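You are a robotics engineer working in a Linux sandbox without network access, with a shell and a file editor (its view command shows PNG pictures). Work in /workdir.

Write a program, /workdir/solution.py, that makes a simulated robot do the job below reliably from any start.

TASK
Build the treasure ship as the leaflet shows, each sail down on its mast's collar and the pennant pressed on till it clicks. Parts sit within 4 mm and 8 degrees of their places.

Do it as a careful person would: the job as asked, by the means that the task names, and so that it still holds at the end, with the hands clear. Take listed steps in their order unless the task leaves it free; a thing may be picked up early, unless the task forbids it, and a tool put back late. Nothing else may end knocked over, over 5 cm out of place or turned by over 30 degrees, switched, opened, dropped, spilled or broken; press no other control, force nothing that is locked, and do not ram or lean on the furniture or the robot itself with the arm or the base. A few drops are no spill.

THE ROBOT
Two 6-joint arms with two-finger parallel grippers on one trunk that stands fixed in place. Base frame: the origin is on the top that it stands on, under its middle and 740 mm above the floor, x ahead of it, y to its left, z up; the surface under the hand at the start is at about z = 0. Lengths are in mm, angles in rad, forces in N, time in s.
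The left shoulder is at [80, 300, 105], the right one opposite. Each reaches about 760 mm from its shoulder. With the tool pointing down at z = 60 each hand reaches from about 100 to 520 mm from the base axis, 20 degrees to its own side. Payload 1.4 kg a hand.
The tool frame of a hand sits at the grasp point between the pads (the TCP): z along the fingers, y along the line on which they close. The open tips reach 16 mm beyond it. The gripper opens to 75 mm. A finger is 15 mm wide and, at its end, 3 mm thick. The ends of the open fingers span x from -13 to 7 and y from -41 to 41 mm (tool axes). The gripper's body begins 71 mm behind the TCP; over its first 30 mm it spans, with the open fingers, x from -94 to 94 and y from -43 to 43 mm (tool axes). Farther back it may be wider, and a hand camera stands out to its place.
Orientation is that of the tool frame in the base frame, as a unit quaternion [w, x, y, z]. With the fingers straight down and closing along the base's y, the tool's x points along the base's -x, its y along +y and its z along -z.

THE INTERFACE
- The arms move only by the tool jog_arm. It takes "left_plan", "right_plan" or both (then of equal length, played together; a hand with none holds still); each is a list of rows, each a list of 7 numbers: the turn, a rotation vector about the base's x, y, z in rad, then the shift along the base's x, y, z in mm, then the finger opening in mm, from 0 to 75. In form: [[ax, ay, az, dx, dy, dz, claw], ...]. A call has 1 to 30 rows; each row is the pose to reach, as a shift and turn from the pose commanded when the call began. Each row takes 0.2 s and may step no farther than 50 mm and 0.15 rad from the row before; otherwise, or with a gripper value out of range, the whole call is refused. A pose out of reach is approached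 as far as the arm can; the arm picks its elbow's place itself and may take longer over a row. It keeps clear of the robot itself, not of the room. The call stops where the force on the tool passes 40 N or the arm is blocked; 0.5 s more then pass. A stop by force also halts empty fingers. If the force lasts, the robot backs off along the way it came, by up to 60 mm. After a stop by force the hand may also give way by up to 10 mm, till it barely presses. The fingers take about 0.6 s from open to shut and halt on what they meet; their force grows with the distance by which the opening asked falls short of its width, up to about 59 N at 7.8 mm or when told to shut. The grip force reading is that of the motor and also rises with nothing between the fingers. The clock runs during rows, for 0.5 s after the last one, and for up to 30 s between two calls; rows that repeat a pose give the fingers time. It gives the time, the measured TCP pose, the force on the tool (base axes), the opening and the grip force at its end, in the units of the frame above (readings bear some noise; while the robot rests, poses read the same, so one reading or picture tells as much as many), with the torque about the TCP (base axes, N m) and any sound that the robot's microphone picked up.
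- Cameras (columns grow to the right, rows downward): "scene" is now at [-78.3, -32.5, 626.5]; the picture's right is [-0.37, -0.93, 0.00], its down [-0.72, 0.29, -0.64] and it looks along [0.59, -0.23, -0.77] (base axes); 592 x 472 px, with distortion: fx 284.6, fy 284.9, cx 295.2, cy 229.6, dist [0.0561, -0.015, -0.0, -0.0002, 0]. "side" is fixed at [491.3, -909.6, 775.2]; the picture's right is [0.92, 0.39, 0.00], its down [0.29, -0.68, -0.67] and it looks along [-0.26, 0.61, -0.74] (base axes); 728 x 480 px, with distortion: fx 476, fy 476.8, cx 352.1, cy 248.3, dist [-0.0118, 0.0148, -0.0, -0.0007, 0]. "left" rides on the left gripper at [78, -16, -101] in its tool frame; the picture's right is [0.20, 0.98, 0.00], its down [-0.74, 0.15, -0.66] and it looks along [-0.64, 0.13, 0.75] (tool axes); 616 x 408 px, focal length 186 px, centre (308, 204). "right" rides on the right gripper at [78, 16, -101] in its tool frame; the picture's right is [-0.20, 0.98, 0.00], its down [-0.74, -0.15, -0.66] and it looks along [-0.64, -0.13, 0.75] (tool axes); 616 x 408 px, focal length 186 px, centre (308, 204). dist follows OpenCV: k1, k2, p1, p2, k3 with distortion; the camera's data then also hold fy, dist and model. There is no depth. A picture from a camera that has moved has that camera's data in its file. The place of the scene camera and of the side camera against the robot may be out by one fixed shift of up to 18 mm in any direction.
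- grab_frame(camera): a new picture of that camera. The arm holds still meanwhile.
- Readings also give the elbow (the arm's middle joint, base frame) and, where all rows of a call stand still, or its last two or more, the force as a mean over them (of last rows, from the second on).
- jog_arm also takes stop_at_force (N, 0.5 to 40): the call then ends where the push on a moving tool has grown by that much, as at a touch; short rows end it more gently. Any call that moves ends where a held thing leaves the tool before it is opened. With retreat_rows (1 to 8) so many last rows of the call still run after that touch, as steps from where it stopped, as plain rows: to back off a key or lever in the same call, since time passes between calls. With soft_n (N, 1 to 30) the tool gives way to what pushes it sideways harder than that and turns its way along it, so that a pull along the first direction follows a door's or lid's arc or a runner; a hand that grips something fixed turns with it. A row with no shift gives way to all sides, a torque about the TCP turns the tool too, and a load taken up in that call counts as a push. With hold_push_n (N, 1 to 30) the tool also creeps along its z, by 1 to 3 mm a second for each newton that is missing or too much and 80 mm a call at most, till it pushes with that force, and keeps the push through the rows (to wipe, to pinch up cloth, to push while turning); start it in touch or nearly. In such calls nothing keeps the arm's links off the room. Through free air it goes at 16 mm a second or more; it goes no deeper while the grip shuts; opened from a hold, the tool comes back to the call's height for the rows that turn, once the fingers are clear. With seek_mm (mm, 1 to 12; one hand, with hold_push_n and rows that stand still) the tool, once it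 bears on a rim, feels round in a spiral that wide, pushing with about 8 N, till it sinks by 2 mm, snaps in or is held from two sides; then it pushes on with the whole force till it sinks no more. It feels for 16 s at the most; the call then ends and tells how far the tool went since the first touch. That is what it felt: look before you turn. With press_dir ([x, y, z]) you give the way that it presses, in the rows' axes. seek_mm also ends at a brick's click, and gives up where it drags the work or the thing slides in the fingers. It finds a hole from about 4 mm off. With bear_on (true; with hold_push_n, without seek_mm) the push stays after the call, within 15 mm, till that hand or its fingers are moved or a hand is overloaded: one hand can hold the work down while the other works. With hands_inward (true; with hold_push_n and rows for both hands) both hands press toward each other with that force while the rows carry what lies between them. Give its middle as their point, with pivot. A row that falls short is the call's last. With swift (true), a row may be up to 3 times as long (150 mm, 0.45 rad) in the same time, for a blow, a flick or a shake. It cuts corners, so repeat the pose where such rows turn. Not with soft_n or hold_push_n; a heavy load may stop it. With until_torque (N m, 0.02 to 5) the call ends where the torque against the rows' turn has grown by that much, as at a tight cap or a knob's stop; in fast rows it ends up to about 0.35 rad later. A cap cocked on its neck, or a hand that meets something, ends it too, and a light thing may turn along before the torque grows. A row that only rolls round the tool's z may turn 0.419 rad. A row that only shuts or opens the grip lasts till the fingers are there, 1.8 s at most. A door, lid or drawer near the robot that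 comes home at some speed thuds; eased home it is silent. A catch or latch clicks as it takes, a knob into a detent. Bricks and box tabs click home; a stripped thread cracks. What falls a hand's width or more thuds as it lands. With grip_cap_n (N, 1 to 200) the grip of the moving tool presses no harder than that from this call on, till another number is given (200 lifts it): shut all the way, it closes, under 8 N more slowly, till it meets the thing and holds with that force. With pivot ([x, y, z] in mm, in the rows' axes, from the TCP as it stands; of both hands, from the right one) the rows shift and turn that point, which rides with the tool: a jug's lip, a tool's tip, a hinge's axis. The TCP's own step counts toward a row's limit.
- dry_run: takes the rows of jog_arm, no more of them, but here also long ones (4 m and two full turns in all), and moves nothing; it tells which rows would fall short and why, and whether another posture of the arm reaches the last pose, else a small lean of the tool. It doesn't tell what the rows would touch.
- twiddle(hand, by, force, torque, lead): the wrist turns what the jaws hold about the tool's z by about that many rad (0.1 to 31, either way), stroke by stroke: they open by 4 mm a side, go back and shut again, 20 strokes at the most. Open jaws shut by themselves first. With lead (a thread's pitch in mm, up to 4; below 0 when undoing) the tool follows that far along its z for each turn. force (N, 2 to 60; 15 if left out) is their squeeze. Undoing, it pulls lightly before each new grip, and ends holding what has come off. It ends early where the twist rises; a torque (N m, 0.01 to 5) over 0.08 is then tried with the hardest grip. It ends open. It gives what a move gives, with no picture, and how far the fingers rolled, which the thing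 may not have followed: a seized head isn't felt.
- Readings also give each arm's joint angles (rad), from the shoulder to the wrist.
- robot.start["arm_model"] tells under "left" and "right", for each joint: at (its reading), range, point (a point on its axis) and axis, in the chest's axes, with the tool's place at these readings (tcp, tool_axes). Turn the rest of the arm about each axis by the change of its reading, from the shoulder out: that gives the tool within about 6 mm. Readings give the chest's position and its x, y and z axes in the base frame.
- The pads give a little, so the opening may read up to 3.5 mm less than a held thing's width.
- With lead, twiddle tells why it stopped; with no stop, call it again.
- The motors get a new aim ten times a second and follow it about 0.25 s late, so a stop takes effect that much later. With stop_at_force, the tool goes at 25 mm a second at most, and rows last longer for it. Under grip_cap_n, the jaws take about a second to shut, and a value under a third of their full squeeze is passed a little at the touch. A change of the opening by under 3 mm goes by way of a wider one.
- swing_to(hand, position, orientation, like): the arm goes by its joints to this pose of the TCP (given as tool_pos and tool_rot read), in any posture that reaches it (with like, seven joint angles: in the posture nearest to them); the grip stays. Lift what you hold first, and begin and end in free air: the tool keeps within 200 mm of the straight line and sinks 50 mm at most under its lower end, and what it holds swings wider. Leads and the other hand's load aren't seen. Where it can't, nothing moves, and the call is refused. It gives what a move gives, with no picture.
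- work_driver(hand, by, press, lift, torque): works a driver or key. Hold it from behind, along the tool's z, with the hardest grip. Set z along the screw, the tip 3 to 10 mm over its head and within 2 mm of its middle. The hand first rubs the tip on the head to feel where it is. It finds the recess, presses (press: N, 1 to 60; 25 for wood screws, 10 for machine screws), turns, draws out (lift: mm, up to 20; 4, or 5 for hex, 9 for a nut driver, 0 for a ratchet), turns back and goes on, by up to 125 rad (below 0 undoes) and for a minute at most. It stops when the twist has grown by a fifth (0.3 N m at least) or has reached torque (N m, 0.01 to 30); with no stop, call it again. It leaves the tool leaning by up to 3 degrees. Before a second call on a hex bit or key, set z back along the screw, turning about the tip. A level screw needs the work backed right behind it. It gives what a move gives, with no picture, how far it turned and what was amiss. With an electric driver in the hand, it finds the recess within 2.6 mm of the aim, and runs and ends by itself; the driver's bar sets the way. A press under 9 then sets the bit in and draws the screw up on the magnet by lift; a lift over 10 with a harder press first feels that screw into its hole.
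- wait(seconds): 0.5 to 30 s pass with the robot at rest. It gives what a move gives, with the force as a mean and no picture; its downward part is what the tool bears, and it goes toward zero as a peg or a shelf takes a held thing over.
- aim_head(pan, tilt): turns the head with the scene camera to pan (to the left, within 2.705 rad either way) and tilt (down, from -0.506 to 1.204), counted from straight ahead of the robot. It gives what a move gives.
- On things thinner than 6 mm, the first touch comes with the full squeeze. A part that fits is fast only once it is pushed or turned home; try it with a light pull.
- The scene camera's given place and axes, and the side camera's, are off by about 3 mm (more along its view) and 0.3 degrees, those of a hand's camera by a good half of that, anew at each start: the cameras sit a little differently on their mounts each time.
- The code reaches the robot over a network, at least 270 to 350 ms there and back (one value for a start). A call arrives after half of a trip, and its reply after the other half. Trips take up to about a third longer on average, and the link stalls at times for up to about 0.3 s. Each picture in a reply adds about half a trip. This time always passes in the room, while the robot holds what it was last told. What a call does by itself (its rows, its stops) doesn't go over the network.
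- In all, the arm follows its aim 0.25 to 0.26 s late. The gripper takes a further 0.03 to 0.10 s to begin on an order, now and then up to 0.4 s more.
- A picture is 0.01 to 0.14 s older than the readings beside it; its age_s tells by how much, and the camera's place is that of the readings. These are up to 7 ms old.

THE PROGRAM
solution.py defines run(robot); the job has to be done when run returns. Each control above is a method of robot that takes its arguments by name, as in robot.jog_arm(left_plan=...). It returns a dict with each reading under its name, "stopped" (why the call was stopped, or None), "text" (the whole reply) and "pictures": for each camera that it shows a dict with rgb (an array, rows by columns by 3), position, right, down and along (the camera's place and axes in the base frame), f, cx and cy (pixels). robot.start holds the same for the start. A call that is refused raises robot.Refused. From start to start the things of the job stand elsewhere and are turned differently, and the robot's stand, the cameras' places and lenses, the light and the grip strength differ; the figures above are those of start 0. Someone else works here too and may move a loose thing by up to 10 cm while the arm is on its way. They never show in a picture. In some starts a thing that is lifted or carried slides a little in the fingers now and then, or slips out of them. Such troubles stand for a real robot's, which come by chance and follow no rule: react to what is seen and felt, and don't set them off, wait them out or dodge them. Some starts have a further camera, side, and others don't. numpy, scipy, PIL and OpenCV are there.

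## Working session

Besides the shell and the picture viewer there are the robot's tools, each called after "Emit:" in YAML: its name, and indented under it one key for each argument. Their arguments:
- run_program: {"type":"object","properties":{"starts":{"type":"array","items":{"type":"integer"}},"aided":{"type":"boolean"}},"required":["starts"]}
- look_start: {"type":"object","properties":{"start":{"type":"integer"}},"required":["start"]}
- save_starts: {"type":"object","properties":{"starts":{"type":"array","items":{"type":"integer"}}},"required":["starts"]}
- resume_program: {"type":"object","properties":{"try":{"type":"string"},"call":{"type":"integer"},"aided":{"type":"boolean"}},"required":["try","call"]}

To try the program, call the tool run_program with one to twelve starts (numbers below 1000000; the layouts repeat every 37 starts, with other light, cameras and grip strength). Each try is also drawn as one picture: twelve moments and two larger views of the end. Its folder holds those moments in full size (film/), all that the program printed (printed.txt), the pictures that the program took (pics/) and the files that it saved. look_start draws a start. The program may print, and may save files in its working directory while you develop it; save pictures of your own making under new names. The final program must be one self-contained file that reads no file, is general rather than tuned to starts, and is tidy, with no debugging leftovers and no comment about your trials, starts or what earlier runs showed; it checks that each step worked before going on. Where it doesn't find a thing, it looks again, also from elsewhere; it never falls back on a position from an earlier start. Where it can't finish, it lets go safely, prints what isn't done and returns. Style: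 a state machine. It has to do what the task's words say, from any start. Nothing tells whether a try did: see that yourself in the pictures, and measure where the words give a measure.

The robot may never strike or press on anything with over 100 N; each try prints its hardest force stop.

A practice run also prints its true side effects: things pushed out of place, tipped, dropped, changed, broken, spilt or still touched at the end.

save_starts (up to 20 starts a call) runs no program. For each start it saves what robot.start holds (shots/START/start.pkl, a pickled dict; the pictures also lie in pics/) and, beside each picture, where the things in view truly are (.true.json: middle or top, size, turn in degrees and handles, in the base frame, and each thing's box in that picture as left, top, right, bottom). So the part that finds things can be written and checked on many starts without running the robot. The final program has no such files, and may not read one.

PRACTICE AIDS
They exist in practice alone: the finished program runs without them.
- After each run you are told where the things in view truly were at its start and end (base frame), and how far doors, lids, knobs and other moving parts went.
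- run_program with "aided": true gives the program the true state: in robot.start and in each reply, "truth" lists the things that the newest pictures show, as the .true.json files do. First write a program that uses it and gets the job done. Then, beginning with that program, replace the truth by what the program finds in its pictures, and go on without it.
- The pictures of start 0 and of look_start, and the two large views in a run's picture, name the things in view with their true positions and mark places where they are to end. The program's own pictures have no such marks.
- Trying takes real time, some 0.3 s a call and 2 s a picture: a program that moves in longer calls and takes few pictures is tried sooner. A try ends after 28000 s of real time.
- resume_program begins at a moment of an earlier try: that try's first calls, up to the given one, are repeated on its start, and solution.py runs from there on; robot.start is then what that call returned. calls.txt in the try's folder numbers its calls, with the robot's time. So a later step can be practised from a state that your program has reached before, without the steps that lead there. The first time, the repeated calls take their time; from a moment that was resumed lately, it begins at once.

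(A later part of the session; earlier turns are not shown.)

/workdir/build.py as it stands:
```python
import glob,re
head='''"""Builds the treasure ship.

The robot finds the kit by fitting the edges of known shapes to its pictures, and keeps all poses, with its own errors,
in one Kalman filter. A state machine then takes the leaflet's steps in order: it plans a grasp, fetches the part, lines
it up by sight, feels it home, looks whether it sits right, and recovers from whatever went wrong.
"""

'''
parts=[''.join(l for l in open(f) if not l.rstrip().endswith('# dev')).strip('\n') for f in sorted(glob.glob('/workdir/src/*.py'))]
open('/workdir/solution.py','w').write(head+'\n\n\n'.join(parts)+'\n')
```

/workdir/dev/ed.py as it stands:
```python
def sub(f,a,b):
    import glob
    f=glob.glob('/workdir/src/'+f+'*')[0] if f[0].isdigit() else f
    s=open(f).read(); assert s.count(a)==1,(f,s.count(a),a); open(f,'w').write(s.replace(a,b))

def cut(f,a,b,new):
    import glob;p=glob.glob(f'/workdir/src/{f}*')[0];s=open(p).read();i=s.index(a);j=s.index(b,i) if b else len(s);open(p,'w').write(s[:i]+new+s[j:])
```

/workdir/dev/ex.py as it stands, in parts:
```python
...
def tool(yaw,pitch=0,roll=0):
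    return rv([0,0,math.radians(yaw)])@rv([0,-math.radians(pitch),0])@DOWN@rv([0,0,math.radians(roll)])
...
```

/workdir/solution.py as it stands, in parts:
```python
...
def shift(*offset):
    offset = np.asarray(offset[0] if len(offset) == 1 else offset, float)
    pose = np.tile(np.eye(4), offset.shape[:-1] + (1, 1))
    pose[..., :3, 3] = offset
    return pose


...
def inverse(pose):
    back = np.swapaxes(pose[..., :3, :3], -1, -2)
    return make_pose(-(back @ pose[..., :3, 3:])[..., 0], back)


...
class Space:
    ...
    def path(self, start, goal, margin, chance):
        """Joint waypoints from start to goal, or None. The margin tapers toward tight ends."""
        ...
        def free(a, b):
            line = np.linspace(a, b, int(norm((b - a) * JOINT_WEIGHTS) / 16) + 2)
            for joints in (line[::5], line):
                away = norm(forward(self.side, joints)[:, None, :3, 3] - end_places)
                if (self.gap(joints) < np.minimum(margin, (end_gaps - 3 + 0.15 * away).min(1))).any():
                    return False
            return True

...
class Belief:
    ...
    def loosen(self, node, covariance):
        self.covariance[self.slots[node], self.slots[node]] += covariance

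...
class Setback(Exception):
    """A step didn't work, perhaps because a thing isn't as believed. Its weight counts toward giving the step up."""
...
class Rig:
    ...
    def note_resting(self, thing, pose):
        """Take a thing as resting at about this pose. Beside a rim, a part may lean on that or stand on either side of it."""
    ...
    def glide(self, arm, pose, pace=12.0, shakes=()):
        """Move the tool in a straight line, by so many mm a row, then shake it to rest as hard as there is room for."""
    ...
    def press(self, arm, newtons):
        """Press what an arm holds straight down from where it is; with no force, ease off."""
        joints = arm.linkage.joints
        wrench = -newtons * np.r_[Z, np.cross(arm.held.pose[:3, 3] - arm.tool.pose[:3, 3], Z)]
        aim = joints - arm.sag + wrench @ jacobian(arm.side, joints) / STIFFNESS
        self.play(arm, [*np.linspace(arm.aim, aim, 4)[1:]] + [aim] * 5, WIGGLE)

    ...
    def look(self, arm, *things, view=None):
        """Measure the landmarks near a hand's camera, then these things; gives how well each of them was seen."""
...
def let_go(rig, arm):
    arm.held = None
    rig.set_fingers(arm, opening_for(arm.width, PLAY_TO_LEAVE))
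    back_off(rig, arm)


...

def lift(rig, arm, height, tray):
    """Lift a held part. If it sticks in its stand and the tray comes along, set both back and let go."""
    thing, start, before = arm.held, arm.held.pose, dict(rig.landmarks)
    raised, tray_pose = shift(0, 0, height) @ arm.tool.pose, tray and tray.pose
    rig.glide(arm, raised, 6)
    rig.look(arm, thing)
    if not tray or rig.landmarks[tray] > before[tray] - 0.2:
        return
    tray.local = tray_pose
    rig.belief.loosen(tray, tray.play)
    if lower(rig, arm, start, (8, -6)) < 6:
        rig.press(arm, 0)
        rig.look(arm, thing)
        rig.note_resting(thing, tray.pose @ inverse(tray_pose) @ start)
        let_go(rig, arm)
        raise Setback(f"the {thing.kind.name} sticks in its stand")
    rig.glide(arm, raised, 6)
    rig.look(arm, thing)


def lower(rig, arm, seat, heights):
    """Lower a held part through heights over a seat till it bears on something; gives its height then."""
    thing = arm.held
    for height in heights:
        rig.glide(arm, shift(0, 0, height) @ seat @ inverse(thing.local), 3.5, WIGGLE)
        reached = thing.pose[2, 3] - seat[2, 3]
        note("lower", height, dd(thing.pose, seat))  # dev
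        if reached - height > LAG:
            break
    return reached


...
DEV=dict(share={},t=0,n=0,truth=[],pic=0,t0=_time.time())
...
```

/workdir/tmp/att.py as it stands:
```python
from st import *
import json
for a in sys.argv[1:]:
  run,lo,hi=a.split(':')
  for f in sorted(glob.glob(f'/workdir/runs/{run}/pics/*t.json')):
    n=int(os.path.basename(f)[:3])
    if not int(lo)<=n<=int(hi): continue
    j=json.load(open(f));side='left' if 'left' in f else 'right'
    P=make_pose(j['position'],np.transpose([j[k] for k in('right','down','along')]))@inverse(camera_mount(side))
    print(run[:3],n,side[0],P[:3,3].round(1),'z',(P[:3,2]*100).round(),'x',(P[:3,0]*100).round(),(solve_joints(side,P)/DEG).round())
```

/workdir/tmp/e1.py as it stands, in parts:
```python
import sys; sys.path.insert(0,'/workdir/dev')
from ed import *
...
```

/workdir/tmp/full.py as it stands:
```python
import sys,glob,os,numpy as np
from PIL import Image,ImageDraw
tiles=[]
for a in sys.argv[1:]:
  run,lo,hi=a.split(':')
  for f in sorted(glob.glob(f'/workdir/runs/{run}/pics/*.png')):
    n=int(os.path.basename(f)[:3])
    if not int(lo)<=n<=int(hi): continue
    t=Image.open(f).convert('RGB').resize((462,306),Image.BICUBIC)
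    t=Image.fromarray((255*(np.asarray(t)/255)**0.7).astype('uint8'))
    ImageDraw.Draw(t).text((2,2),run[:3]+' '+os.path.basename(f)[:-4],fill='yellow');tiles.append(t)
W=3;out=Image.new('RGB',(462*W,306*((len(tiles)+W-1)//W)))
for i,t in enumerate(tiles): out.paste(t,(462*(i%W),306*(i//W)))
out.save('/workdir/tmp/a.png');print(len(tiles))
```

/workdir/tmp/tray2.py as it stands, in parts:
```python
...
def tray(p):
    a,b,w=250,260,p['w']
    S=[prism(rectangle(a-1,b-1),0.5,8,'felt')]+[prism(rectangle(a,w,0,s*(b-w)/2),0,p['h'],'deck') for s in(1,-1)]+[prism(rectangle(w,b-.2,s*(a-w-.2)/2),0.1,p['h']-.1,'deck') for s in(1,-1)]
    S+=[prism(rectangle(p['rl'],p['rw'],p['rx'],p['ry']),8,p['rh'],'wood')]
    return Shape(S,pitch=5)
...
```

```bash
cd /workdir && cat > tmp/e2.py <<'E'
import sys; sys.path.insert(0,'/workdir/dev')
from ed import *
cut('85','def lift(rig','def lower(rig','''def lift(rig, arm, height, tray):
    """Lift a held part. If it sticks in its stand and the tray comes along, set that back; let go unless this shakes the part free."""
    thing, start, before = arm.held, arm.held.pose, dict(rig.landmarks)
    raised, tray_pose = shift(0, 0, height) @ arm.tool.pose, tray and tray.pose
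    for _ in range(3):
        rig.glide(arm, raised, 6)
        rig.look(arm, thing)
        if not tray or rig.landmarks[tray] > before[tray] - 0.2:
            return
        tray.local = tray_pose
        rig.belief.loosen(tray, tray.play)
        if lower(rig, arm, start, (8, -6)) < 6:
            break
    rig.press(arm, 0)
    rig.look(arm, thing)
    rig.note_resting(thing, tray.pose @ inverse(tray_pose) @ start)
    let_go(rig, arm)
    raise Setback(f"the {thing.kind.name} sticks in its stand")


''')
E
python tmp/e2.py; grep -n "landmarks" src/75_survey.py | cut -c1-200; python build.py; python -c "import solution"; grep -c "# dev\|DEV\|dev_" solution.py; python -m pyflakes solution.py 2>&1 | head; cp -r src old/src_042; cp solution.py old/solution_042.py; cd tmp; python att.py 041_start313:228:250; python full.py 041_start313:232:240
```

```text
136:    rig.landmarks[thing], rig.unexplored = SEEN, [block(*2 * thing.shape.high[:2] + 160, top, old)]
344:    rig.landmarks = {thing: SEEN for thing in rig.things if thing.kind in LANDMARKS}
0
python3.13: No module named pyflakes
041 228 r [317.7 176.6  65.5] z [ 39.  35. -85.] x [-63. -57. -52.] [64. 45. 58. 47. 11. 18.]
041 230 r [ 271.2 -135.7  110. ] z [ 45.  24. -86.] x [-75. -42. -51.] [ 40. -19. 126.  43.   6.   9.]
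041 232 r [ 271.8 -135.9  105.1] z [ 45.  25. -86.] x [-74. -43. -51.] [ 40. -19. 128.  41.   6.   9.]
041 234 r [ 270.7 -136.4   96.5] z [ 45.  25. -86.] x [-74. -42. -52.] [ 40. -20. 130.  39.   6.   9.]
041 236 r [ 271.7 -136.    96.2] z [ 45.  25. -86.] x [-75. -42. -52.] [ 40. -19. 130.  39.   6.   9.]
041 240 r [ 271.8 -136.6   96.6] z [ 46.  25. -85.] x [-74. -42. -52.] [ 40. -20. 130.  39.   6.   9.]
041 243 r [ 271.8 -136.7   96.5] z [ 46.  25. -85.] x [-74. -42. -52.] [ 40. -20. 130.  39.   6.   9.]
041 244 l [393.1 -23.4 170.9] z [ 20. -57. -80.] x [-53.  63. -58.] [-39.  23.  71.  54.  19.  10.]
041 247 r [ 271.2 -137.4   96.8] z [ 48.  26. -84.] x [-73. -42. -54.] [ 40. -21. 132.  37.   6.   8.]
4
```

View /workdir/tmp/a.png

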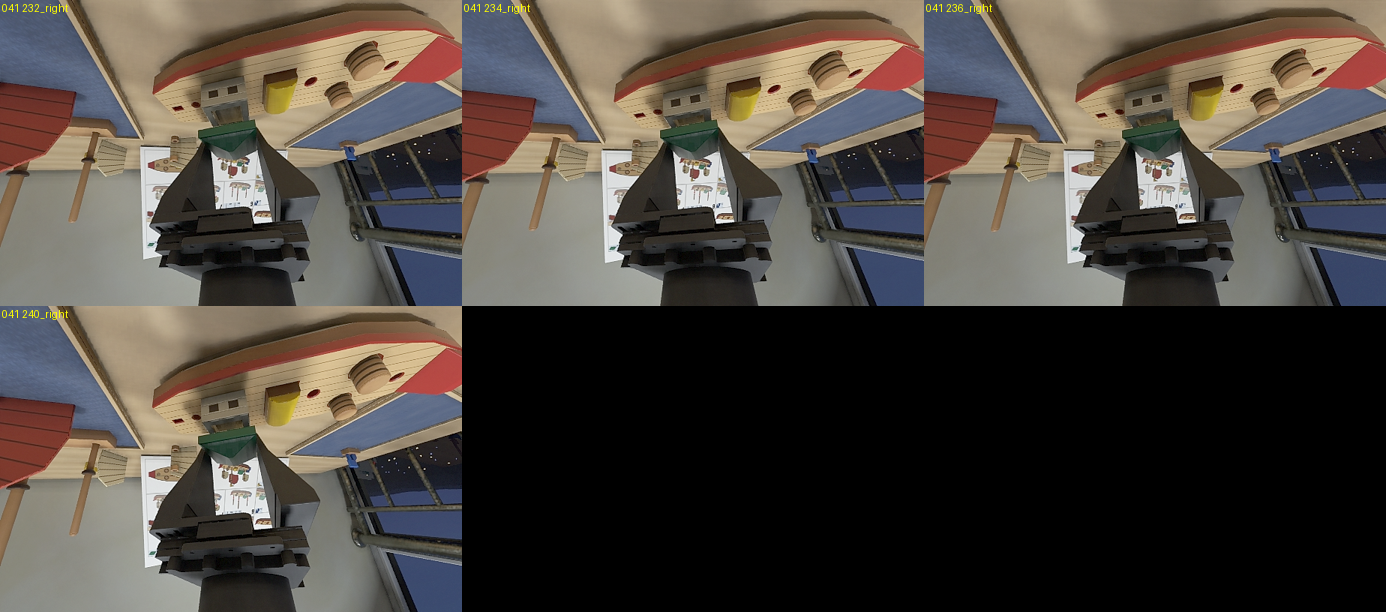

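```bash
cd /workdir/tmp; python att.py 041_start313:255:290 | grep " l "; n=$(python att.py 041_start313:255:290 | grep " l \[4" | awk '{print $2}' | tail -3 | tr '\n' ' '); set -- $n; python full.py 041_start313:$1:$3; sed -n 336,350p ../src/75_survey.py
```

```text
041 261 l [411.2 298.3 105.9] z [  5. -50. -86.] x [ -9. -86.  50.] [ 19.  25.  89.  74.  29. -64.]
041 263 l [411.8 293.6 100.6] z [  2. -51. -86.] x [ -9. -86.  50.] [ 18.  26.  89.  74.  29. -64.]
041 265 l [410. 284.  84.] z [ -0. -51. -86.] x [-10. -86.  51.] [ 17.  27.  91.  72.  29. -65.]
041 267 l [409.7 272.2  62.8] z [ -1. -51. -86.] x [ -9. -86.  51.] [ 15.  27.  96.  66.  29. -67.]
041 269 l [410.1 272.4  62.9] z [ -1. -51. -86.] x [ -9. -86.  51.] [ 15.  27.  96.  66.  29. -67.]
041 271 l [411.5 273.  107.3] z [ -1. -51. -86.] x [ -9. -86.  51.] [ 15.  25.  88.  76.  29. -67.]
041 275 l [410.8 271.5 113.5] z [ -1. -51. -86.] x [ -9. -86.  51.] [ 15.  25.  88.  77.  30. -68.]
041 278 l [85.8 74.5 74.5] z [-22.  -9. -97.] x [ 97.  -4. -22.] [-85. -14. 127.  63.  13.  97.]
041 280 l [86.3 75.4 54.4] z [-22.  -7. -97.] x [ 98.  -4. -21.] [-85. -12. 131.  59.  13.  97.]
041 286 l [94.1 74.4 87.3] z [-22.  -8. -97.] x [ 98.  -5. -21.] [-83. -14. 124.  67.  13.  99.]
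3
    for arm in rig.arms.values():
        calibrate_arm(rig, arm, hull)
    for tray in [thing for thing in rig.things if thing.kind in TRAYS]:
        with contextlib.suppress(Setback):
            confirm_tray(rig, tray)
    Search(rig, parts, fallen=False).run(32)
    if parts:
        Search(rig, parts, fallen=True).run(26)
    rig.landmarks = {thing: SEEN for thing in rig.things if thing.kind in LANDMARKS}
    return parts
```

View /workdir/tmp/a.png

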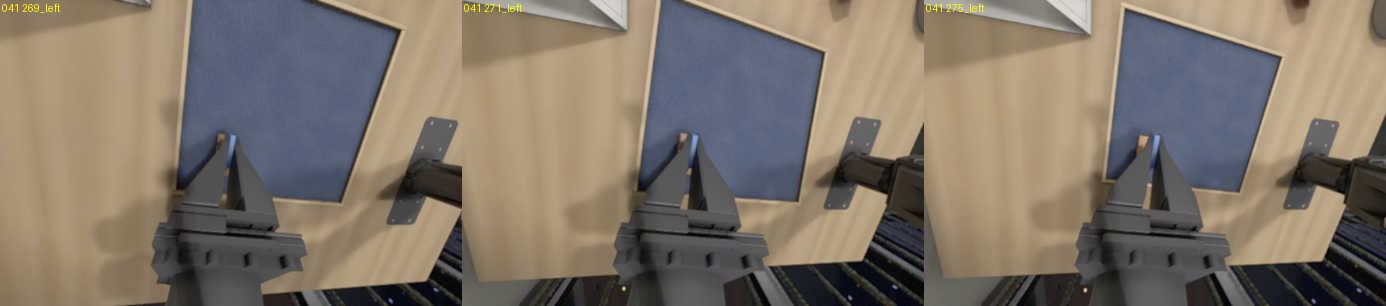

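```bash
cd /workdir && python - <<'E'
import sys; sys.path.insert(0,'/workdir/dev')
from ed import *
sub('85','if not tray or rig.landmarks[tray]','if tray not in before or rig.landmarks[tray]')
E
python build.py; python -c "import solution; print('ok')"; rm -rf old/src_042; cp -r src old/src_042; cp solution.py old/solution_042.py; diff old/solution_040.py solution.py
```

```text
ok
1810,1811c1810
<     rig.unexplored, view = [], scene_view(rig)
<     places = table_places(rig.table, 9)
---
>     view, places = scene_view(rig), table_places(rig.table, 9)
1816,1818c1815,1819
<     if score < 0.35:
<         raise Setback(f"the {thing.kind.name} isn't found")
<     note_fixture(rig, thing, sighting.pose)
---
>     nearest = min(rig.arms.values(), key=lambda arm: (bool(arm.held), norm(arm_base(arm.side) - thing.middle)))
>     if score < 0.35 and not calibrate_arm(rig, nearest, thing):
>         raise Setback(f"the {thing.kind.name} isn't found", weight=math.inf)
>     rig.unexplored = []
>     note_fixture(rig, thing, sighting.pose if score >= 0.35 else thing.pose)
1822c1823
<     calibrate_arm(rig, min(rig.arms.values(), key=lambda arm: (bool(arm.held), norm(arm_base(arm.side) - thing.middle))), thing)
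---
>     calibrate_arm(rig, nearest, thing)
1828c1829
<     """Look at a landmark till it is clear how far the arm is off its readings."""
---
>     """Look at a landmark till it is clear how far the arm is off its readings; tells whether it was seen."""
1834c1835
<                 return
---
>                 return True
1835a1837
>     return False
2282c2284
<     thing.taken_from.append(planned)
---
>     stand = rig.stand_at(thing.kind, thing.pose)
2285c2287,2304
<     rig.glide(arm, shift(0, 0, rise + 4) @ arm.tool.pose, 6)
---
>     lift(rig, arm, rise + 4, stand and stand[0])
>     thing.taken_from.append(planned)
> 
> 
> def lift(rig, arm, height, tray):
>     """Lift a held part. If it sticks in its stand and the tray comes along, set that back; let go unless this shakes the part free."""
>     thing, start, before = arm.held, arm.held.pose, dict(rig.landmarks)
>     raised, tray_pose = shift(0, 0, height) @ arm.tool.pose, tray and tray.pose
>     for _ in range(3):
>         rig.glide(arm, raised, 6)
>         rig.look(arm, thing)
>         if tray not in before or rig.landmarks[tray] > before[tray] - 0.2:
>             return
>         tray.local = tray_pose
>         rig.belief.loosen(tray, tray.play)
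>         if lower(rig, arm, start, (8, -6)) < 6:
>             break
>     rig.press(arm, 0)
2286a2306,2308
>     rig.note_resting(thing, tray.pose @ inverse(tray_pose) @ start)
>     let_go(rig, arm)
>     raise Setback(f"the {thing.kind.name} sticks in its stand")
2614a2637
>         rig.landmarks.clear()
```

Emit:
run_program:
  starts: [384,385,386,387,388,389,390,391,392,393,394,395]

```text
start 384: the program ran to its end; ended at 1310 s after 528 calls; force stops 0; side effects: none; picture: runs/042_start384/film.png
truly, at the start (base frame, mm): ship hull middle [323.0, 6.0, 29.0], turned -84.0 degrees; short mast middle [410.0, -215.0, 81.0], turned -90.0 degrees; small sail middle [214.0, 45.0, 37.0], turned 0.0 degrees; tall mast middle [410.0, -285.0, 108.0], turned -90.0 degrees; large sail middle [331.0, -248.0, 58.0], turned -90.0 degrees; short mast middle [410.0, -355.0, 81.0], turned -90.0 degrees; small sail middle [200.0, -74.0, 37.0], turned 114.0 degrees; ship cabin middle [450.0, 8.0, 14.0], turned 36.0 degrees; cabin roof middle [127.0, 124.0, 13.0], turned 151.0 degrees; treasure chest middle [245.0, 362.0, 23.0], turned -43.0 degrees; barrel middle [536.0, 500.0, 15.0], turned 175.0 degrees; barrel middle [438.0, 344.0, 23.0], turned 43.0 degrees; rudder middle [404.0, 368.0, 36.0], turned -89.0 degrees; masthead pennant middle [403.0, -493.0, 13.0], turned -169.0 degrees; ship rigging tray middle [325.0, -285.0, 13.0], turned -90.0 degrees; ship cargo tray middle [335.0, 308.0, 12.0], turned -89.0 degrees
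truly, at the end (base frame, mm): ship hull middle [323.0, 6.0, 29.0], turned -84.0 degrees; short mast middle [334.0, -86.0, 89.0], turned -10.0 degrees; small sail middle [312.0, 131.0, 118.0], turned -82.0 degrees; tall mast middle [326.0, -11.0, 116.0], turned -40.0 degrees; large sail middle [324.0, 18.0, 149.0], turned -84.0 degrees; short mast middle [313.0, 113.0, 89.0], turned -39.0 degrees; small sail middle [332.0, -68.0, 119.0], turned -81.0 degrees; ship cabin middle [316.0, 75.0, 54.0], turned 95.0 degrees; cabin roof middle [316.0, 75.0, 74.0], turned -85.0 degrees; treasure chest middle [322.0, 20.0, 45.0], turned -84.0 degrees; barrel middle [309.0, -50.0, 45.0], turned 136.0 degrees; barrel middle [349.0, -46.0, 45.0], turned 3.0 degrees; rudder middle [308.0, 147.0, 34.0], turned -84.0 degrees; masthead pennant middle [325.0, 6.0, 219.0], turned -87.0 degrees; ship rigging tray middle [325.0, -285.0, 13.0], turned -90.0 degrees; ship cargo tray middle [335.0, 308.0, 12.0], turned -89.0 degrees
The ship is built.

start 385: the program ran to its end; ended at 1394 s after 591 calls; force stops 0; side effects: none; picture: runs/042_start385/film.png
truly, at the start (base frame, mm): ship hull middle [236.0, 57.0, 29.0], turned 170.0 degrees; short mast middle [410.0, -115.0, 81.0], turned -90.0 degrees; small sail middle [430.0, -3.0, 37.0], turned -105.0 degrees; tall mast middle [410.0, -185.0, 108.0], turned -90.0 degrees; large sail middle [331.0, -148.0, 58.0], turned -90.0 degrees; short mast middle [410.0, -255.0, 81.0], turned -90.0 degrees; small sail middle [50.0, -167.0, 37.0], turned -20.0 degrees; ship cabin middle [337.0, 203.0, 14.0], turned 112.0 degrees; cabin roof middle [218.0, 203.0, 13.0], turned -91.0 degrees; treasure chest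 middle [131.0, 493.0, 15.0], turned 56.0 degrees; barrel middle [429.0, 422.0, 23.0], turned -36.0 degrees; barrel middle [410.0, 253.0, 15.0], turned 71.0 degrees; rudder middle [393.0, 466.0, 36.0], turned -90.0 degrees; masthead pennant middle [146.0, -204.0, 13.0], turned -45.0 degrees; ship rigging tray middle [325.0, -185.0, 13.0], turned -90.0 degrees; ship cargo tray middle [323.0, 409.0, 12.0], turned -90.0 degrees
truly, at the end (base frame, mm): ship hull middle [236.0, 57.0, 29.0], turned 170.0 degrees; short mast middle [341.0, 37.0, 89.0], turned -49.0 degrees; small sail middle [358.0, 32.0, 119.0], turned 170.0 degrees; tall mast middle [217.0, 60.0, 116.0], turned -41.0 degrees; large sail middle [245.0, 53.0, 149.0], turned 170.0 degrees; short mast middle [144.0, 73.0, 89.0], turned -39.0 degrees; small sail middle [160.0, 68.0, 119.0], turned 169.0 degrees; ship cabin middle [304.0, 45.0, 54.0], turned -9.0 degrees; cabin roof middle [304.0, 45.0, 74.0], turned 171.0 degrees; treasure chest middle [249.0, 55.0, 45.0], turned -10.0 degrees; barrel middle [186.0, 86.0, 45.0], turned 28.0 degrees; barrel middle [179.0, 47.0, 45.0], turned 15.0 degrees; rudder middle [375.0, 32.0, 34.0], turned 170.0 degrees; masthead pennant middle [232.0, 55.0, 219.0], turned 165.0 degrees; ship rigging tray middle [325.0, -185.0, 13.0], turned -90.0 degrees; ship cargo tray middle [323.0, 409.0, 12.0], turned -90.0 degrees
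fetch: the pennant isn't seen where it should be
Not done: pennant

start 386: the program ran to its end; ended at 1443 s after 579 calls; force stops 0; side effects: none; picture: runs/042_start386/film.png
truly, at the start (base frame, mm): ship hull middle [299.0, -116.0, 29.0], turned 158.0 degrees; short mast middle [403.0, -290.0, 81.0], turned -92.0 degrees; small sail middle [558.0, -376.0, 37.0], turned 178.0 degrees; tall mast middle [401.0, -360.0, 108.0], turned -92.0 degrees; large sail middle [323.0, -320.0, 58.0], turned -92.0 degrees; short mast middle [398.0, -430.0, 81.0], turned -92.0 degrees; small sail middle [282.0, -384.0, 45.0], turned 101.0 degrees; ship cabin middle [286.0, 153.0, 22.0], turned 74.0 degrees; cabin roof middle [357.0, 53.0, 13.0], turned 19.0 degrees; treasure chest middle [250.0, 263.0, 23.0], turned -141.0 degrees; barrel middle [425.0, 13.0, 15.0], turned -48.0 degrees; barrel middle [432.0, 396.0, 15.0], turned -73.0 degrees; rudder middle [395.0, 283.0, 36.0], turned -90.0 degrees; masthead pennant middle [353.0, -523.0, 13.0], turned 165.0 degrees; ship cargo tray middle [325.0, 225.0, 12.0], turned -90.0 degrees; ship rigging tray middle [316.0, -357.0, 13.0], turned -92.0 degrees
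truly, at the end (base frame, mm): ship hull middle [299.0, -116.0, 29.0], turned 158.0 degrees; short mast middle [213.0, -81.0, 89.0], turned -24.0 degrees; small sail middle [414.0, -164.0, 119.0], turned 160.0 degrees; tall mast middle [282.0, -109.0, 116.0], turned -47.0 degrees; large sail middle [308.0, -121.0, 149.0], turned 159.0 degrees; short mast middle [398.0, -156.0, 89.0], turned -50.0 degrees; small sail middle [229.0, -89.0, 119.0], turned 158.0 degrees; ship cabin middle [363.0, -141.0, 54.0], turned -21.0 degrees; cabin roof middle [363.0, -141.0, 74.0], turned -21.0 degrees; treasure chest middle [312.0, -121.0, 45.0], turned 158.0 degrees; barrel middle [257.0, -77.0, 45.0], turned -115.0 degrees; barrel middle [242.0, -114.0, 45.0], turned -110.0 degrees; rudder middle [430.0, -169.0, 34.0], turned 158.0 degrees; masthead pennant middle [296.0, -115.0, 219.0], turned 158.0 degrees; ship cargo tray middle [325.0, 225.0, 12.0], turned -90.0 degrees; ship rigging tray middle [316.0, -357.0, 13.0], turned -92.0 degrees
fetch: the pennant isn't seen where it should be
The ship is built.

start 387: the program ran to its end; ended at 1573 s after 632 calls; force stops 0; side effects: none; picture: runs/042_start387/film.png
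truly, at the start (base frame, mm): ship hull middle [246.0, -78.0, 29.0], turned 118.0 degrees; short mast middle [410.0, -315.0, 81.0], turned -90.0 degrees; small sail middle [517.0, -337.0, 37.0], turned 31.0 degrees; tall mast middle [410.0, -385.0, 108.0], turned -90.0 degrees; large sail middle [331.0, -348.0, 58.0], turned -90.0 degrees; short mast middle [410.0, -455.0, 81.0], turned -90.0 degrees; small sail middle [456.0, -186.0, 37.0], turned -71.0 degrees; ship cabin middle [356.0, 273.0, 22.0], turned -48.0 degrees; cabin roof middle [328.0, 174.0, 21.0], turned -48.0 degrees; treasure chest middle [445.0, -66.0, 15.0], turned -154.0 degrees; barrel middle [413.0, -12.0, 15.0], turned 135.0 degrees; barrel middle [159.0, 235.0, 15.0], turned -176.0 degrees; rudder middle [412.0, 279.0, 36.0], turned -93.0 degrees; masthead pennant middle [582.0, -393.0, 13.0], turned -121.0 degrees; ship cargo tray middle [339.0, 225.0, 12.0], turned -93.0 degrees; ship rigging tray middle [325.0, -385.0, 13.0], turned -90.0 degrees
truly, at the end (base frame, mm): ship hull middle [246.0, -78.0, 29.0], turned 119.0 degrees; short mast middle [201.0, 3.0, 89.0], turned -53.0 degrees; small sail middle [209.0, -13.0, 119.0], turned 120.0 degrees; tall mast middle [237.0, -63.0, 116.0], turned -13.0 degrees; large sail middle [248.0, -88.0, 149.0], turned 118.0 degrees; short mast middle [297.0, -172.0, 89.0], turned -56.0 degrees; small sail middle [303.0, -188.0, 119.0], turned 119.0 degrees; ship cabin middle [279.0, -138.0, 54.0], turned -61.0 degrees; cabin roof middle [279.0, -138.0, 74.0], turned -61.0 degrees; treasure chest middle [253.0, -90.0, 45.0], turned -62.0 degrees; barrel middle [202.0, -40.0, 45.0], turned 118.0 degrees; barrel middle [238.0, -21.0, 45.0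], turned -146.0 degrees; rudder middle [314.0, -202.0, 34.0], turned 119.0 degrees; masthead pennant middle [243.0, -77.0, 219.0], turned 119.0 degrees; ship cargo tray middle [339.0, 225.0, 12.0], turned -93.0 degrees; ship rigging tray middle [325.0, -385.0, 13.0], turned -90.0 degrees
fetch: the chest isn't seen where it should be
The ship is built.

start 388: the program ran to its end; ended at 1404 s after 566 calls; force stops 0; side effects: none; picture: runs/042_start388/film.png
truly, at the start (base frame, mm): ship hull middle [319.0, -105.0, 29.0], turned 152.0 degrees; short mast middle [366.0, -292.0, 81.0], turned -75.0 degrees; small sail middle [208.0, -242.0, 37.0], turned 170.0 degrees; tall mast middle [383.0, -360.0, 108.0], turned -75.0 degrees; large sail middle [298.0, -344.0, 58.0], turned -75.0 degrees; short mast middle [401.0, -428.0, 81.0], turned -75.0 degrees; small sail middle [217.0, -435.0, 45.0], turned -110.0 degrees; ship cabin middle [357.0, 382.0, 14.0], turned -84.0 degrees; cabin roof middle [150.0, 88.0, 13.0], turned -140.0 degrees; treasure chest middle [294.0, 242.0, 23.0], turned -79.0 degrees; barrel middle [282.0, 42.0, 15.0], turned -149.0 degrees; barrel middle [410.0, 39.0, 15.0], turned -130.0 degrees; rudder middle [402.0, 284.0, 36.0], turned -89.0 degrees; masthead pennant middle [545.0, -313.0, 13.0], turned 92.0 degrees; ship cargo tray middle [333.0, 225.0, 12.0], turned -89.0 degrees; ship rigging tray middle [301.0, -381.0, 13.0], turned -75.0 degrees
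truly, at the end (base frame, mm): ship hull middle [319.0, -105.0, 29.0], turned 152.0 degrees; short mast middle [237.0, -63.0, 89.0], turned -13.0 degrees; small sail middle [252.0, -72.0, 119.0], turned 155.0 degrees; tall mast middle [303.0, -96.0, 116.0], turned -25.0 degrees; large sail middle [327.0, -111.0, 149.0], turned 153.0 degrees; short mast middle [414.0, -155.0, 89.0], turned -48.0 degrees; small sail middle [430.0, -164.0, 119.0], turned 156.0 degrees; ship cabin middle [381.0, -137.0, 54.0], turned 152.0 degrees; cabin roof middle [380.0, -137.0, 74.0], turned 152.0 degrees; treasure chest middle [332.0, -111.0, 45.0], turned -27.0 degrees; barrel middle [262.0, -97.0, 45.0], turned -164.0 degrees; barrel middle [281.0, -62.0, 45.0], turned 157.0 degrees; rudder middle [445.0, -170.0, 34.0], turned 152.0 degrees; masthead pennant middle [316.0, -104.0, 219.0], turned 152.0 degrees; ship cargo tray middle [333.0, 225.0, 12.0], turned -89.0 degrees; ship rigging tray middle [301.0, -381.0, 13.0], turned -75.0 degrees
The ship is built.

start 389: the program ran to its end; ended at 1400 s after 581 calls; force stops 0; side effects: none; picture: runs/042_start389/film.png
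truly, at the start (base frame, mm): ship hull middle [361.0, -84.0, 29.0], turned -100.0 degrees; short mast middle [410.0, -315.0, 81.0], turned -90.0 degrees; small sail middle [452.0, -572.0, 37.0], turned 34.0 degrees; tall mast middle [410.0, -385.0, 108.0], turned -90.0 degrees; large sail middle [331.0, -348.0, 58.0], turned -90.0 degrees; short mast middle [410.0, -455.0, 81.0], turned -90.0 degrees; small sail middle [210.0, -192.0, 37.0], turned -47.0 degrees; ship cabin middle [170.0, -103.0, 14.0], turned -123.0 degrees; cabin roof middle [333.0, 307.0, 21.0], turned 168.0 degrees; treasure chest middle [94.0, 89.0, 15.0], turned -72.0 degrees; barrel middle [496.0, 206.0, 15.0], turned 109.0 degrees; barrel middle [242.0, 330.0, 23.0], turned 50.0 degrees; rudder middle [395.0, 283.0, 36.0], turned -90.0 degrees; masthead pennant middle [242.0, -460.0, 21.0], turned -62.0 degrees; ship cargo tray middle [325.0, 225.0, 12.0], turned -90.0 degrees; ship rigging tray middle [325.0, -385.0, 13.0], turned -90.0 degrees
truly, at the end (base frame, mm): ship hull middle [361.0, -84.0, 29.0], turned -100.0 degrees; short mast middle [380.0, 22.0, 89.0], turned -55.0 degrees; small sail middle [350.0, -158.0, 119.0], turned -97.0 degrees; tall mast middle [358.0, -102.0, 116.0], turned -40.0 degrees; large sail middle [364.0, -75.0, 149.0], turned -99.0 degrees; short mast middle [346.0, -175.0, 89.0], turned -55.0 degrees; small sail middle [384.0, 39.0, 118.0], turned -98.0 degrees; ship cabin middle [372.0, -16.0, 54.0], turned 80.0 degrees; cabin roof middle [372.0, -16.0, 74.0], turned 80.0 degrees; treasure chest middle [364.0, -70.0, 45.0], turned -100.0 degrees; barrel middle [371.0, -141.0, 45.0], turned 54.0 degrees; barrel middle [332.0, -134.0, 45.0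], turned -65.0 degrees; rudder middle [385.0, 55.0, 34.0], turned -100.0 degrees; masthead pennant middle [361.0, -88.0, 219.0], turned -100.0 degrees; ship cargo tray middle [325.0, 225.0, 12.0], turned -90.0 degrees; ship rigging tray middle [325.0, -385.0, 13.0], turned -90.0 degrees
The ship is built.

start 390: the program ran to its end; ended at 1242 s after 500 calls; force stops 0; side effects: none; picture: runs/042_start390/film.png
truly, at the start (base frame, mm): ship hull middle [285.0, -19.0, 29.0], turned 18.0 degrees; short mast middle [420.0, -209.0, 81.0], turned -94.0 degrees; small sail middle [365.0, -361.0, 45.0], turned -91.0 degrees; tall mast middle [416.0, -279.0, 108.0], turned -94.0 degrees; large sail middle [339.0, -236.0, 58.0], turned -94.0 degrees; short mast middle [411.0, -348.0, 81.0], turned -94.0 degrees; small sail middle [83.0, -115.0, 37.0], turned -143.0 degrees; ship cabin middle [251.0, 291.0, 22.0], turned 45.0 degrees; cabin roof middle [260.0, 142.0, 13.0], turned -78.0 degrees; treasure chest middle [394.0, 122.0, 15.0], turned 6.0 degrees; barrel middle [230.0, 384.0, 23.0], turned -54.0 degrees; barrel middle [195.0, 121.0, 15.0], turned 129.0 degrees; rudder middle [395.0, 383.0, 36.0], turned -90.0 degrees; masthead pennant middle [279.0, -275.0, 21.0], turned 8.0 degrees; ship rigging tray middle [331.0, -273.0, 13.0], turned -94.0 degrees; ship cargo tray middle [325.0, 325.0, 12.0], turned -90.0 degrees
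truly, at the end (base frame, mm): ship hull middle [285.0, -19.0, 29.0], turned 18.0 degrees; short mast middle [183.0, -51.0, 89.0], turned -27.0 degrees; small sail middle [166.0, -55.0, 118.0], turned 19.0 degrees; tall mast middle [302.0, -13.0, 116.0], turned -55.0 degrees; large sail middle [274.0, -19.0, 149.0], turned 15.0 degrees; short mast middle [373.0, 10.0, 89.0], turned 12.0 degrees; small sail middle [356.0, 6.0, 119.0], turned 19.0 degrees; ship cabin middle [220.0, -40.0, 54.0], turned -161.0 degrees; cabin roof middle [219.0, -40.0, 74.0], turned -161.0 degrees; treasure chest middle [272.0, -23.0, 45.0], turned -162.0 degrees; barrel middle [343.0, -21.0, 45.0], turned -81.0 degrees; barrel middle [330.0, 17.0, 45.0], turned 134.0 degrees; rudder middle [151.0, -63.0, 34.0], turned 18.0 degrees; masthead pennant middle [286.0, -17.0, 219.0], turned 18.0 degrees; ship cargo tray middle [325.0, 325.0, 12.0], turned -90.0 degrees; ship rigging tray middle [331.0, -273.0, 13.0], turned -94.0 degrees
The ship is built.

start 391: the program ran to its end; ended at 1432 s after 563 calls; force stops 0; side effects: none; picture: runs/042_start391/film.png
truly, at the start (base frame, mm): ship hull middle [354.0, 19.0, 29.0], turned -85.0 degrees; short mast middle [398.0, -211.0, 81.0], turned -89.0 degrees; small sail middle [539.0, -275.0, 37.0], turned -63.0 degrees; tall mast middle [399.0, -281.0, 108.0], turned -89.0 degrees; large sail middle [320.0, -245.0, 58.0], turned -89.0 degrees; short mast middle [400.0, -351.0, 81.0], turned -89.0 degrees; small sail middle [562.0, -397.0, 37.0], turned -105.0 degrees; ship cabin middle [307.0, 424.0, 22.0], turned 85.0 degrees; cabin roof middle [157.0, 136.0, 13.0], turned -81.0 degrees; treasure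 chest middle [241.0, -58.0, 15.0], turned 101.0 degrees; barrel middle [221.0, -7.0, 15.0], turned 88.0 degrees; barrel middle [235.0, 434.0, 23.0], turned 34.0 degrees; rudder middle [378.0, 410.0, 36.0], turned -90.0 degrees; masthead pennant middle [197.0, -262.0, 21.0], turned 68.0 degrees; ship rigging tray middle [314.0, -282.0, 13.0], turned -89.0 degrees; ship cargo tray middle [308.0, 353.0, 12.0], turned -90.0 degrees
truly, at the end (base frame, mm): ship hull middle [354.0, 19.0, 29.0], turned -85.0 degrees; short mast middle [346.0, 126.0, 89.0], turned -70.0 degrees; small sail middle [347.0, 143.0, 118.0], turned -86.0 degrees; tall mast middle [356.0, 2.0, 116.0], turned -40.0 degrees; large sail middle [354.0, 30.0, 149.0], turned -84.0 degrees; short mast middle [363.0, -74.0, 89.0], turned -40.0 degrees; small sail middle [365.0, -56.0, 119.0], turned -87.0 degrees; ship cabin middle [348.0, 87.0, 54.0], turned 95.0 degrees; cabin roof middle [348.0, 87.0, 74.0], turned -85.0 degrees; treasure chest middle [353.0, 32.0, 45.0], turned 95.0 degrees; barrel middle [379.0, -33.0, 45.0], turned 123.0 degrees; barrel middle [339.0, -37.0, 45.0], turned 54.0 degrees; rudder middle [342.0, 160.0, 34.0], turned -85.0 degrees; masthead pennant middle [355.0, 18.0, 219.0], turned -85.0 degrees; ship cargo tray middle [308.0, 353.0, 12.0], turned -90.0 degrees; ship rigging tray middle [314.0, -282.0, 13.0], turned -89.0 degrees
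fetch: the chest isn't seen where it should be
The ship is built.

start 392: the program ran to its end; ended at 1352 s after 538 calls; force stops 0; side effects: none; picture: runs/042_start392/film.png
truly, at the start (base frame, mm): ship hull middle [254.0, -64.0, 29.0], turned 173.0 degrees; short mast middle [384.0, -315.0, 81.0], turned -89.0 degrees; small sail middle [267.0, -542.0, 37.0], turned 78.0 degrees; tall mast middle [385.0, -385.0, 108.0], turned -89.0 degrees; large sail middle [306.0, -349.0, 58.0], turned -89.0 degrees; short mast middle [386.0, -455.0, 81.0], turned -89.0 degrees; small sail middle [203.0, -235.0, 37.0], turned 76.0 degrees; ship cabin middle [467.0, -82.0, 14.0], turned -88.0 degrees; cabin roof middle [317.0, 55.0, 13.0], turned -63.0 degrees; treasure chest middle [89.0, 61.0, 15.0], turned -77.0 degrees; barrel middle [386.0, 68.0, 15.0], turned 55.0 degrees; barrel middle [272.0, 195.0, 23.0], turned -37.0 degrees; rudder middle [414.0, 291.0, 36.0], turned -91.0 degrees; masthead pennant middle [564.0, -503.0, 13.0], turned 160.0 degrees; ship cargo tray middle [342.0, 236.0, 12.0], turned -91.0 degrees; ship rigging tray middle [300.0, -386.0, 13.0], turned -89.0 degrees
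truly, at the end (base frame, mm): ship hull middle [255.0, -64.0, 29.0], turned 173.0 degrees; short mast middle [361.0, -78.0, 89.0], turned -40.0 degrees; small sail middle [180.0, -57.0, 119.0], turned 175.0 degrees; tall mast middle [237.0, -62.0, 116.0], turned -22.0 degrees; large sail middle [265.0, -66.0, 149.0], turned 174.0 degrees; short mast middle [163.0, -53.0, 89.0], turned -53.0 degrees; small sail middle [378.0, -82.0, 119.0], turned 172.0 degrees; ship cabin middle [323.0, -72.0, 54.0], turned -7.0 degrees; cabin roof middle [324.0, -72.0, 74.0], turned -7.0 degrees; treasure chest middle [268.0, -65.0, 45.0], turned 174.0 degrees; barrel middle [203.0, -37.0, 45.0], turned 18.0 degrees; barrel middle [199.0, -77.0, 45.0], turned 133.0 degrees; rudder middle [395.0, -81.0, 34.0], turned 173.0 degrees; masthead pennant middle [253.0, -66.0, 219.0], turned 171.0 degrees; ship rigging tray middle [300.0, -386.0, 13.0], turned -89.0 degrees; ship cargo tray middle [342.0, 236.0, 12.0], turned -92.0 degrees
The ship is built.

start 393: the program ran to its end; ended at 1859 s after 703 calls; force stops 0; side effects: none; picture: runs/042_start393/film.png
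truly, at the start (base frame, mm): ship hull middle [332.0, -117.0, 29.0], turned -148.0 degrees; short mast middle [410.0, -315.0, 81.0], turned -90.0 degrees; small sail middle [155.0, -351.0, 37.0], turned 105.0 degrees; tall mast middle [410.0, -385.0, 108.0], turned -90.0 degrees; large sail middle [331.0, -348.0, 58.0], turned -90.0 degrees; short mast middle [410.0, -455.0, 81.0], turned -90.0 degrees; small sail middle [520.0, -335.0, 37.0], turned 148.0 degrees; ship cabin middle [143.0, -89.0, 14.0], turned 13.0 degrees; cabin roof middle [242.0, 296.0, 21.0], turned -146.0 degrees; treasure chest middle [558.0, 222.0, 15.0], turned 107.0 degrees; barrel middle [463.0, 189.0, 15.0], turned -20.0 degrees; barrel middle [323.0, 244.0, 23.0], turned -116.0 degrees; rudder middle [366.0, 274.0, 36.0], turned -89.0 degrees; masthead pennant middle [286.0, -433.0, 21.0], turned 123.0 degrees; ship cargo tray middle [297.0, 215.0, 12.0], turned -89.0 degrees; ship rigging tray middle [325.0, -385.0, 13.0], turned -90.0 degrees
truly, at the end (base frame, mm): ship hull middle [332.0, -117.0, 29.0], turned -148.0 degrees; short mast middle [424.0, -60.0, 89.0], turned -103.0 degrees; small sail middle [269.0, -159.0, 119.0], turned -146.0 degrees; tall mast middle [318.0, -127.0, 116.0], turned -43.0 degrees; large sail middle [343.0, -113.0, 149.0], turned -146.0 degrees; short mast middle [254.0, -167.0, 89.0], turned -87.0 degrees; small sail middle [439.0, -52.0, 118.0], turned -147.0 degrees; ship cabin middle [391.0, -81.0, 54.0], turned -148.0 degrees; cabin roof middle [391.0, -81.0, 74.0], turned -148.0 degrees; treasure chest middle [344.0, -110.0, 45.0], turned 32.0 degrees; barrel middle [297.0, -163.0, 45.0], turned -77.0 degrees; barrel middle [276.0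, -129.0, 45.0], turned 171.0 degrees; rudder middle [452.0, -42.0, 34.0], turned -148.0 degrees; masthead pennant middle [333.0, -119.0, 219.0], turned -147.0 degrees; ship cargo tray middle [297.0, 215.0, 12.0], turned -89.0 degrees; ship rigging tray middle [325.0, -385.0, 13.0], turned -90.0 degrees
The ship is built.

start 394: the program ran to its end; ended at 1222 s after 511 calls; force stops 0; side effects: none; picture: runs/042_start394/film.png
truly, at the start (base frame, mm): ship hull middle [293.0, -153.0, 29.0], turned 145.0 degrees; short mast middle [410.0, -415.0, 81.0], turned -90.0 degrees; small sail middle [360.0, -315.0, 37.0], turned 131.0 degrees; tall mast middle [410.0, -485.0, 108.0], turned -90.0 degrees; large sail middle [331.0, -448.0, 58.0], turned -90.0 degrees; short mast middle [410.0, -555.0, 81.0], turned -90.0 degrees; small sail middle [278.0, -524.0, 45.0], turned -70.0 degrees; ship cabin middle [46.0, 129.0, 14.0], turned -167.0 degrees; cabin roof middle [434.0, 114.0, 21.0], turned -106.0 degrees; treasure chest middle [129.0, 13.0, 15.0], turned 165.0 degrees; barrel middle [258.0, 210.0, 23.0], turned -71.0 degrees; barrel middle [440.0, 303.0, 15.0], turned -52.0 degrees; rudder middle [400.0, 180.0, 36.0], turned -87.0 degrees; masthead pennant middle [529.0, -550.0, 13.0], turned 137.0 degrees; ship cargo tray middle [333.0, 118.0, 12.0], turned -87.0 degrees; ship rigging tray middle [325.0, -485.0, 13.0], turned -90.0 degrees
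truly, at the end (base frame, mm): ship hull middle [293.0, -152.0, 29.0], turned 145.0 degrees; short mast middle [217.0, -100.0, 89.0], turned -21.0 degrees; small sail middle [231.0, -111.0, 119.0], turned 146.0 degrees; tall mast middle [278.0, -142.0, 116.0], turned -13.0 degrees; large sail middle [300.0, -161.0, 149.0], turned 143.0 degrees; short mast middle [380.0, -215.0, 89.0], turned -56.0 degrees; small sail middle [394.0, -226.0, 119.0], turned 148.0 degrees; ship cabin middle [350.0, -192.0, 54.0], turned -36.0 degrees; cabin roof middle [349.0, -192.0, 74.0], turned 144.0 degrees; treasure chest middle [305.0, -160.0, 45.0], turned 145.0 degrees; barrel middle [260.0, -105.0, 45.0], turned -105.0 degrees; barrel middle [238.0, -138.0, 45.0], turned -118.0 degrees; rudder middle [409.0, -234.0, 34.0], turned 145.0 degrees; masthead pennant middle [291.0, -152.0, 219.0], turned 144.0 degrees; ship rigging tray middle [325.0, -485.0, 13.0], turned -90.0 degrees; ship cargo tray middle [330.0, 117.0, 12.0], turned -88.0 degrees
The ship is built.

start 395: the program ran to its end; ended at 1756 s after 670 calls; force stops 0; side effects: none; picture: runs/042_start395/film.png
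truly, at the start (base frame, mm): ship hull middle [355.0, -95.0, 29.0], turned 48.0 degrees; short mast middle [408.0, -315.0, 81.0], turned -94.0 degrees; small sail middle [233.0, -269.0, 45.0], turned -171.0 degrees; tall mast middle [403.0, -384.0, 108.0], turned -94.0 degrees; large sail middle [327.0, -342.0, 58.0], turned -94.0 degrees; short mast middle [398.0, -454.0, 81.0], turned -94.0 degrees; small sail middle [536.0, -348.0, 37.0], turned -70.0 degrees; ship cabin middle [139.0, 68.0, 14.0], turned 49.0 degrees; cabin roof middle [172.0, -13.0, 13.0], turned 69.0 degrees; treasure chest middle [283.0, 334.0, 23.0], turned -1.0 degrees; barrel middle [411.0, 71.0, 15.0], turned 118.0 degrees; barrel middle [185.0, 158.0, 15.0], turned -12.0 degrees; rudder middle [415.0, 294.0, 36.0], turned -92.0 degrees; masthead pennant middle [259.0, -419.0, 21.0], turned -36.0 degrees; ship cargo tray middle [343.0, 238.0, 12.0], turned -92.0 degrees; ship rigging tray middle [318.0, -378.0, 13.0], turned -94.0 degrees
truly, at the end (base frame, mm): ship hull middle [355.0, -94.0, 29.0], turned 48.0 degrees; short mast middle [417.0, -25.0, 89.0], turned -129.0 degrees; small sail middle [404.0, -37.0, 119.0], turned 47.0 degrees; tall mast middle [367.0, -80.0, 116.0], turned -43.0 degrees; large sail middle [347.0, -100.0, 149.0], turned 47.0 degrees; short mast middle [283.0, -173.0, 89.0], turned -43.0 degrees; small sail middle [270.0, -185.0, 119.0], turned 47.0 degrees; ship cabin middle [309.0, -145.0, 54.0], turned -132.0 degrees; cabin roof middle [309.0, -145.0, 74.0], turned -132.0 degrees; treasure chest middle [346.0, -105.0, 45.0], turned -132.0 degrees; barrel middle [407.0, -68.0, 45.0], turned 136.0 degrees; barrel middle [377.0, -41.0, 45.0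], turned -54.0 degrees; rudder middle [260.0, -199.0, 34.0], turned 48.0 degrees; masthead pennant middle [356.0, -90.0, 219.0], turned 46.0 degrees; ship cargo tray middle [344.0, 238.0, 12.0], turned -92.0 degrees; ship rigging tray middle [318.0, -378.0, 13.0], turned -94.0 degrees
The ship is built.
```

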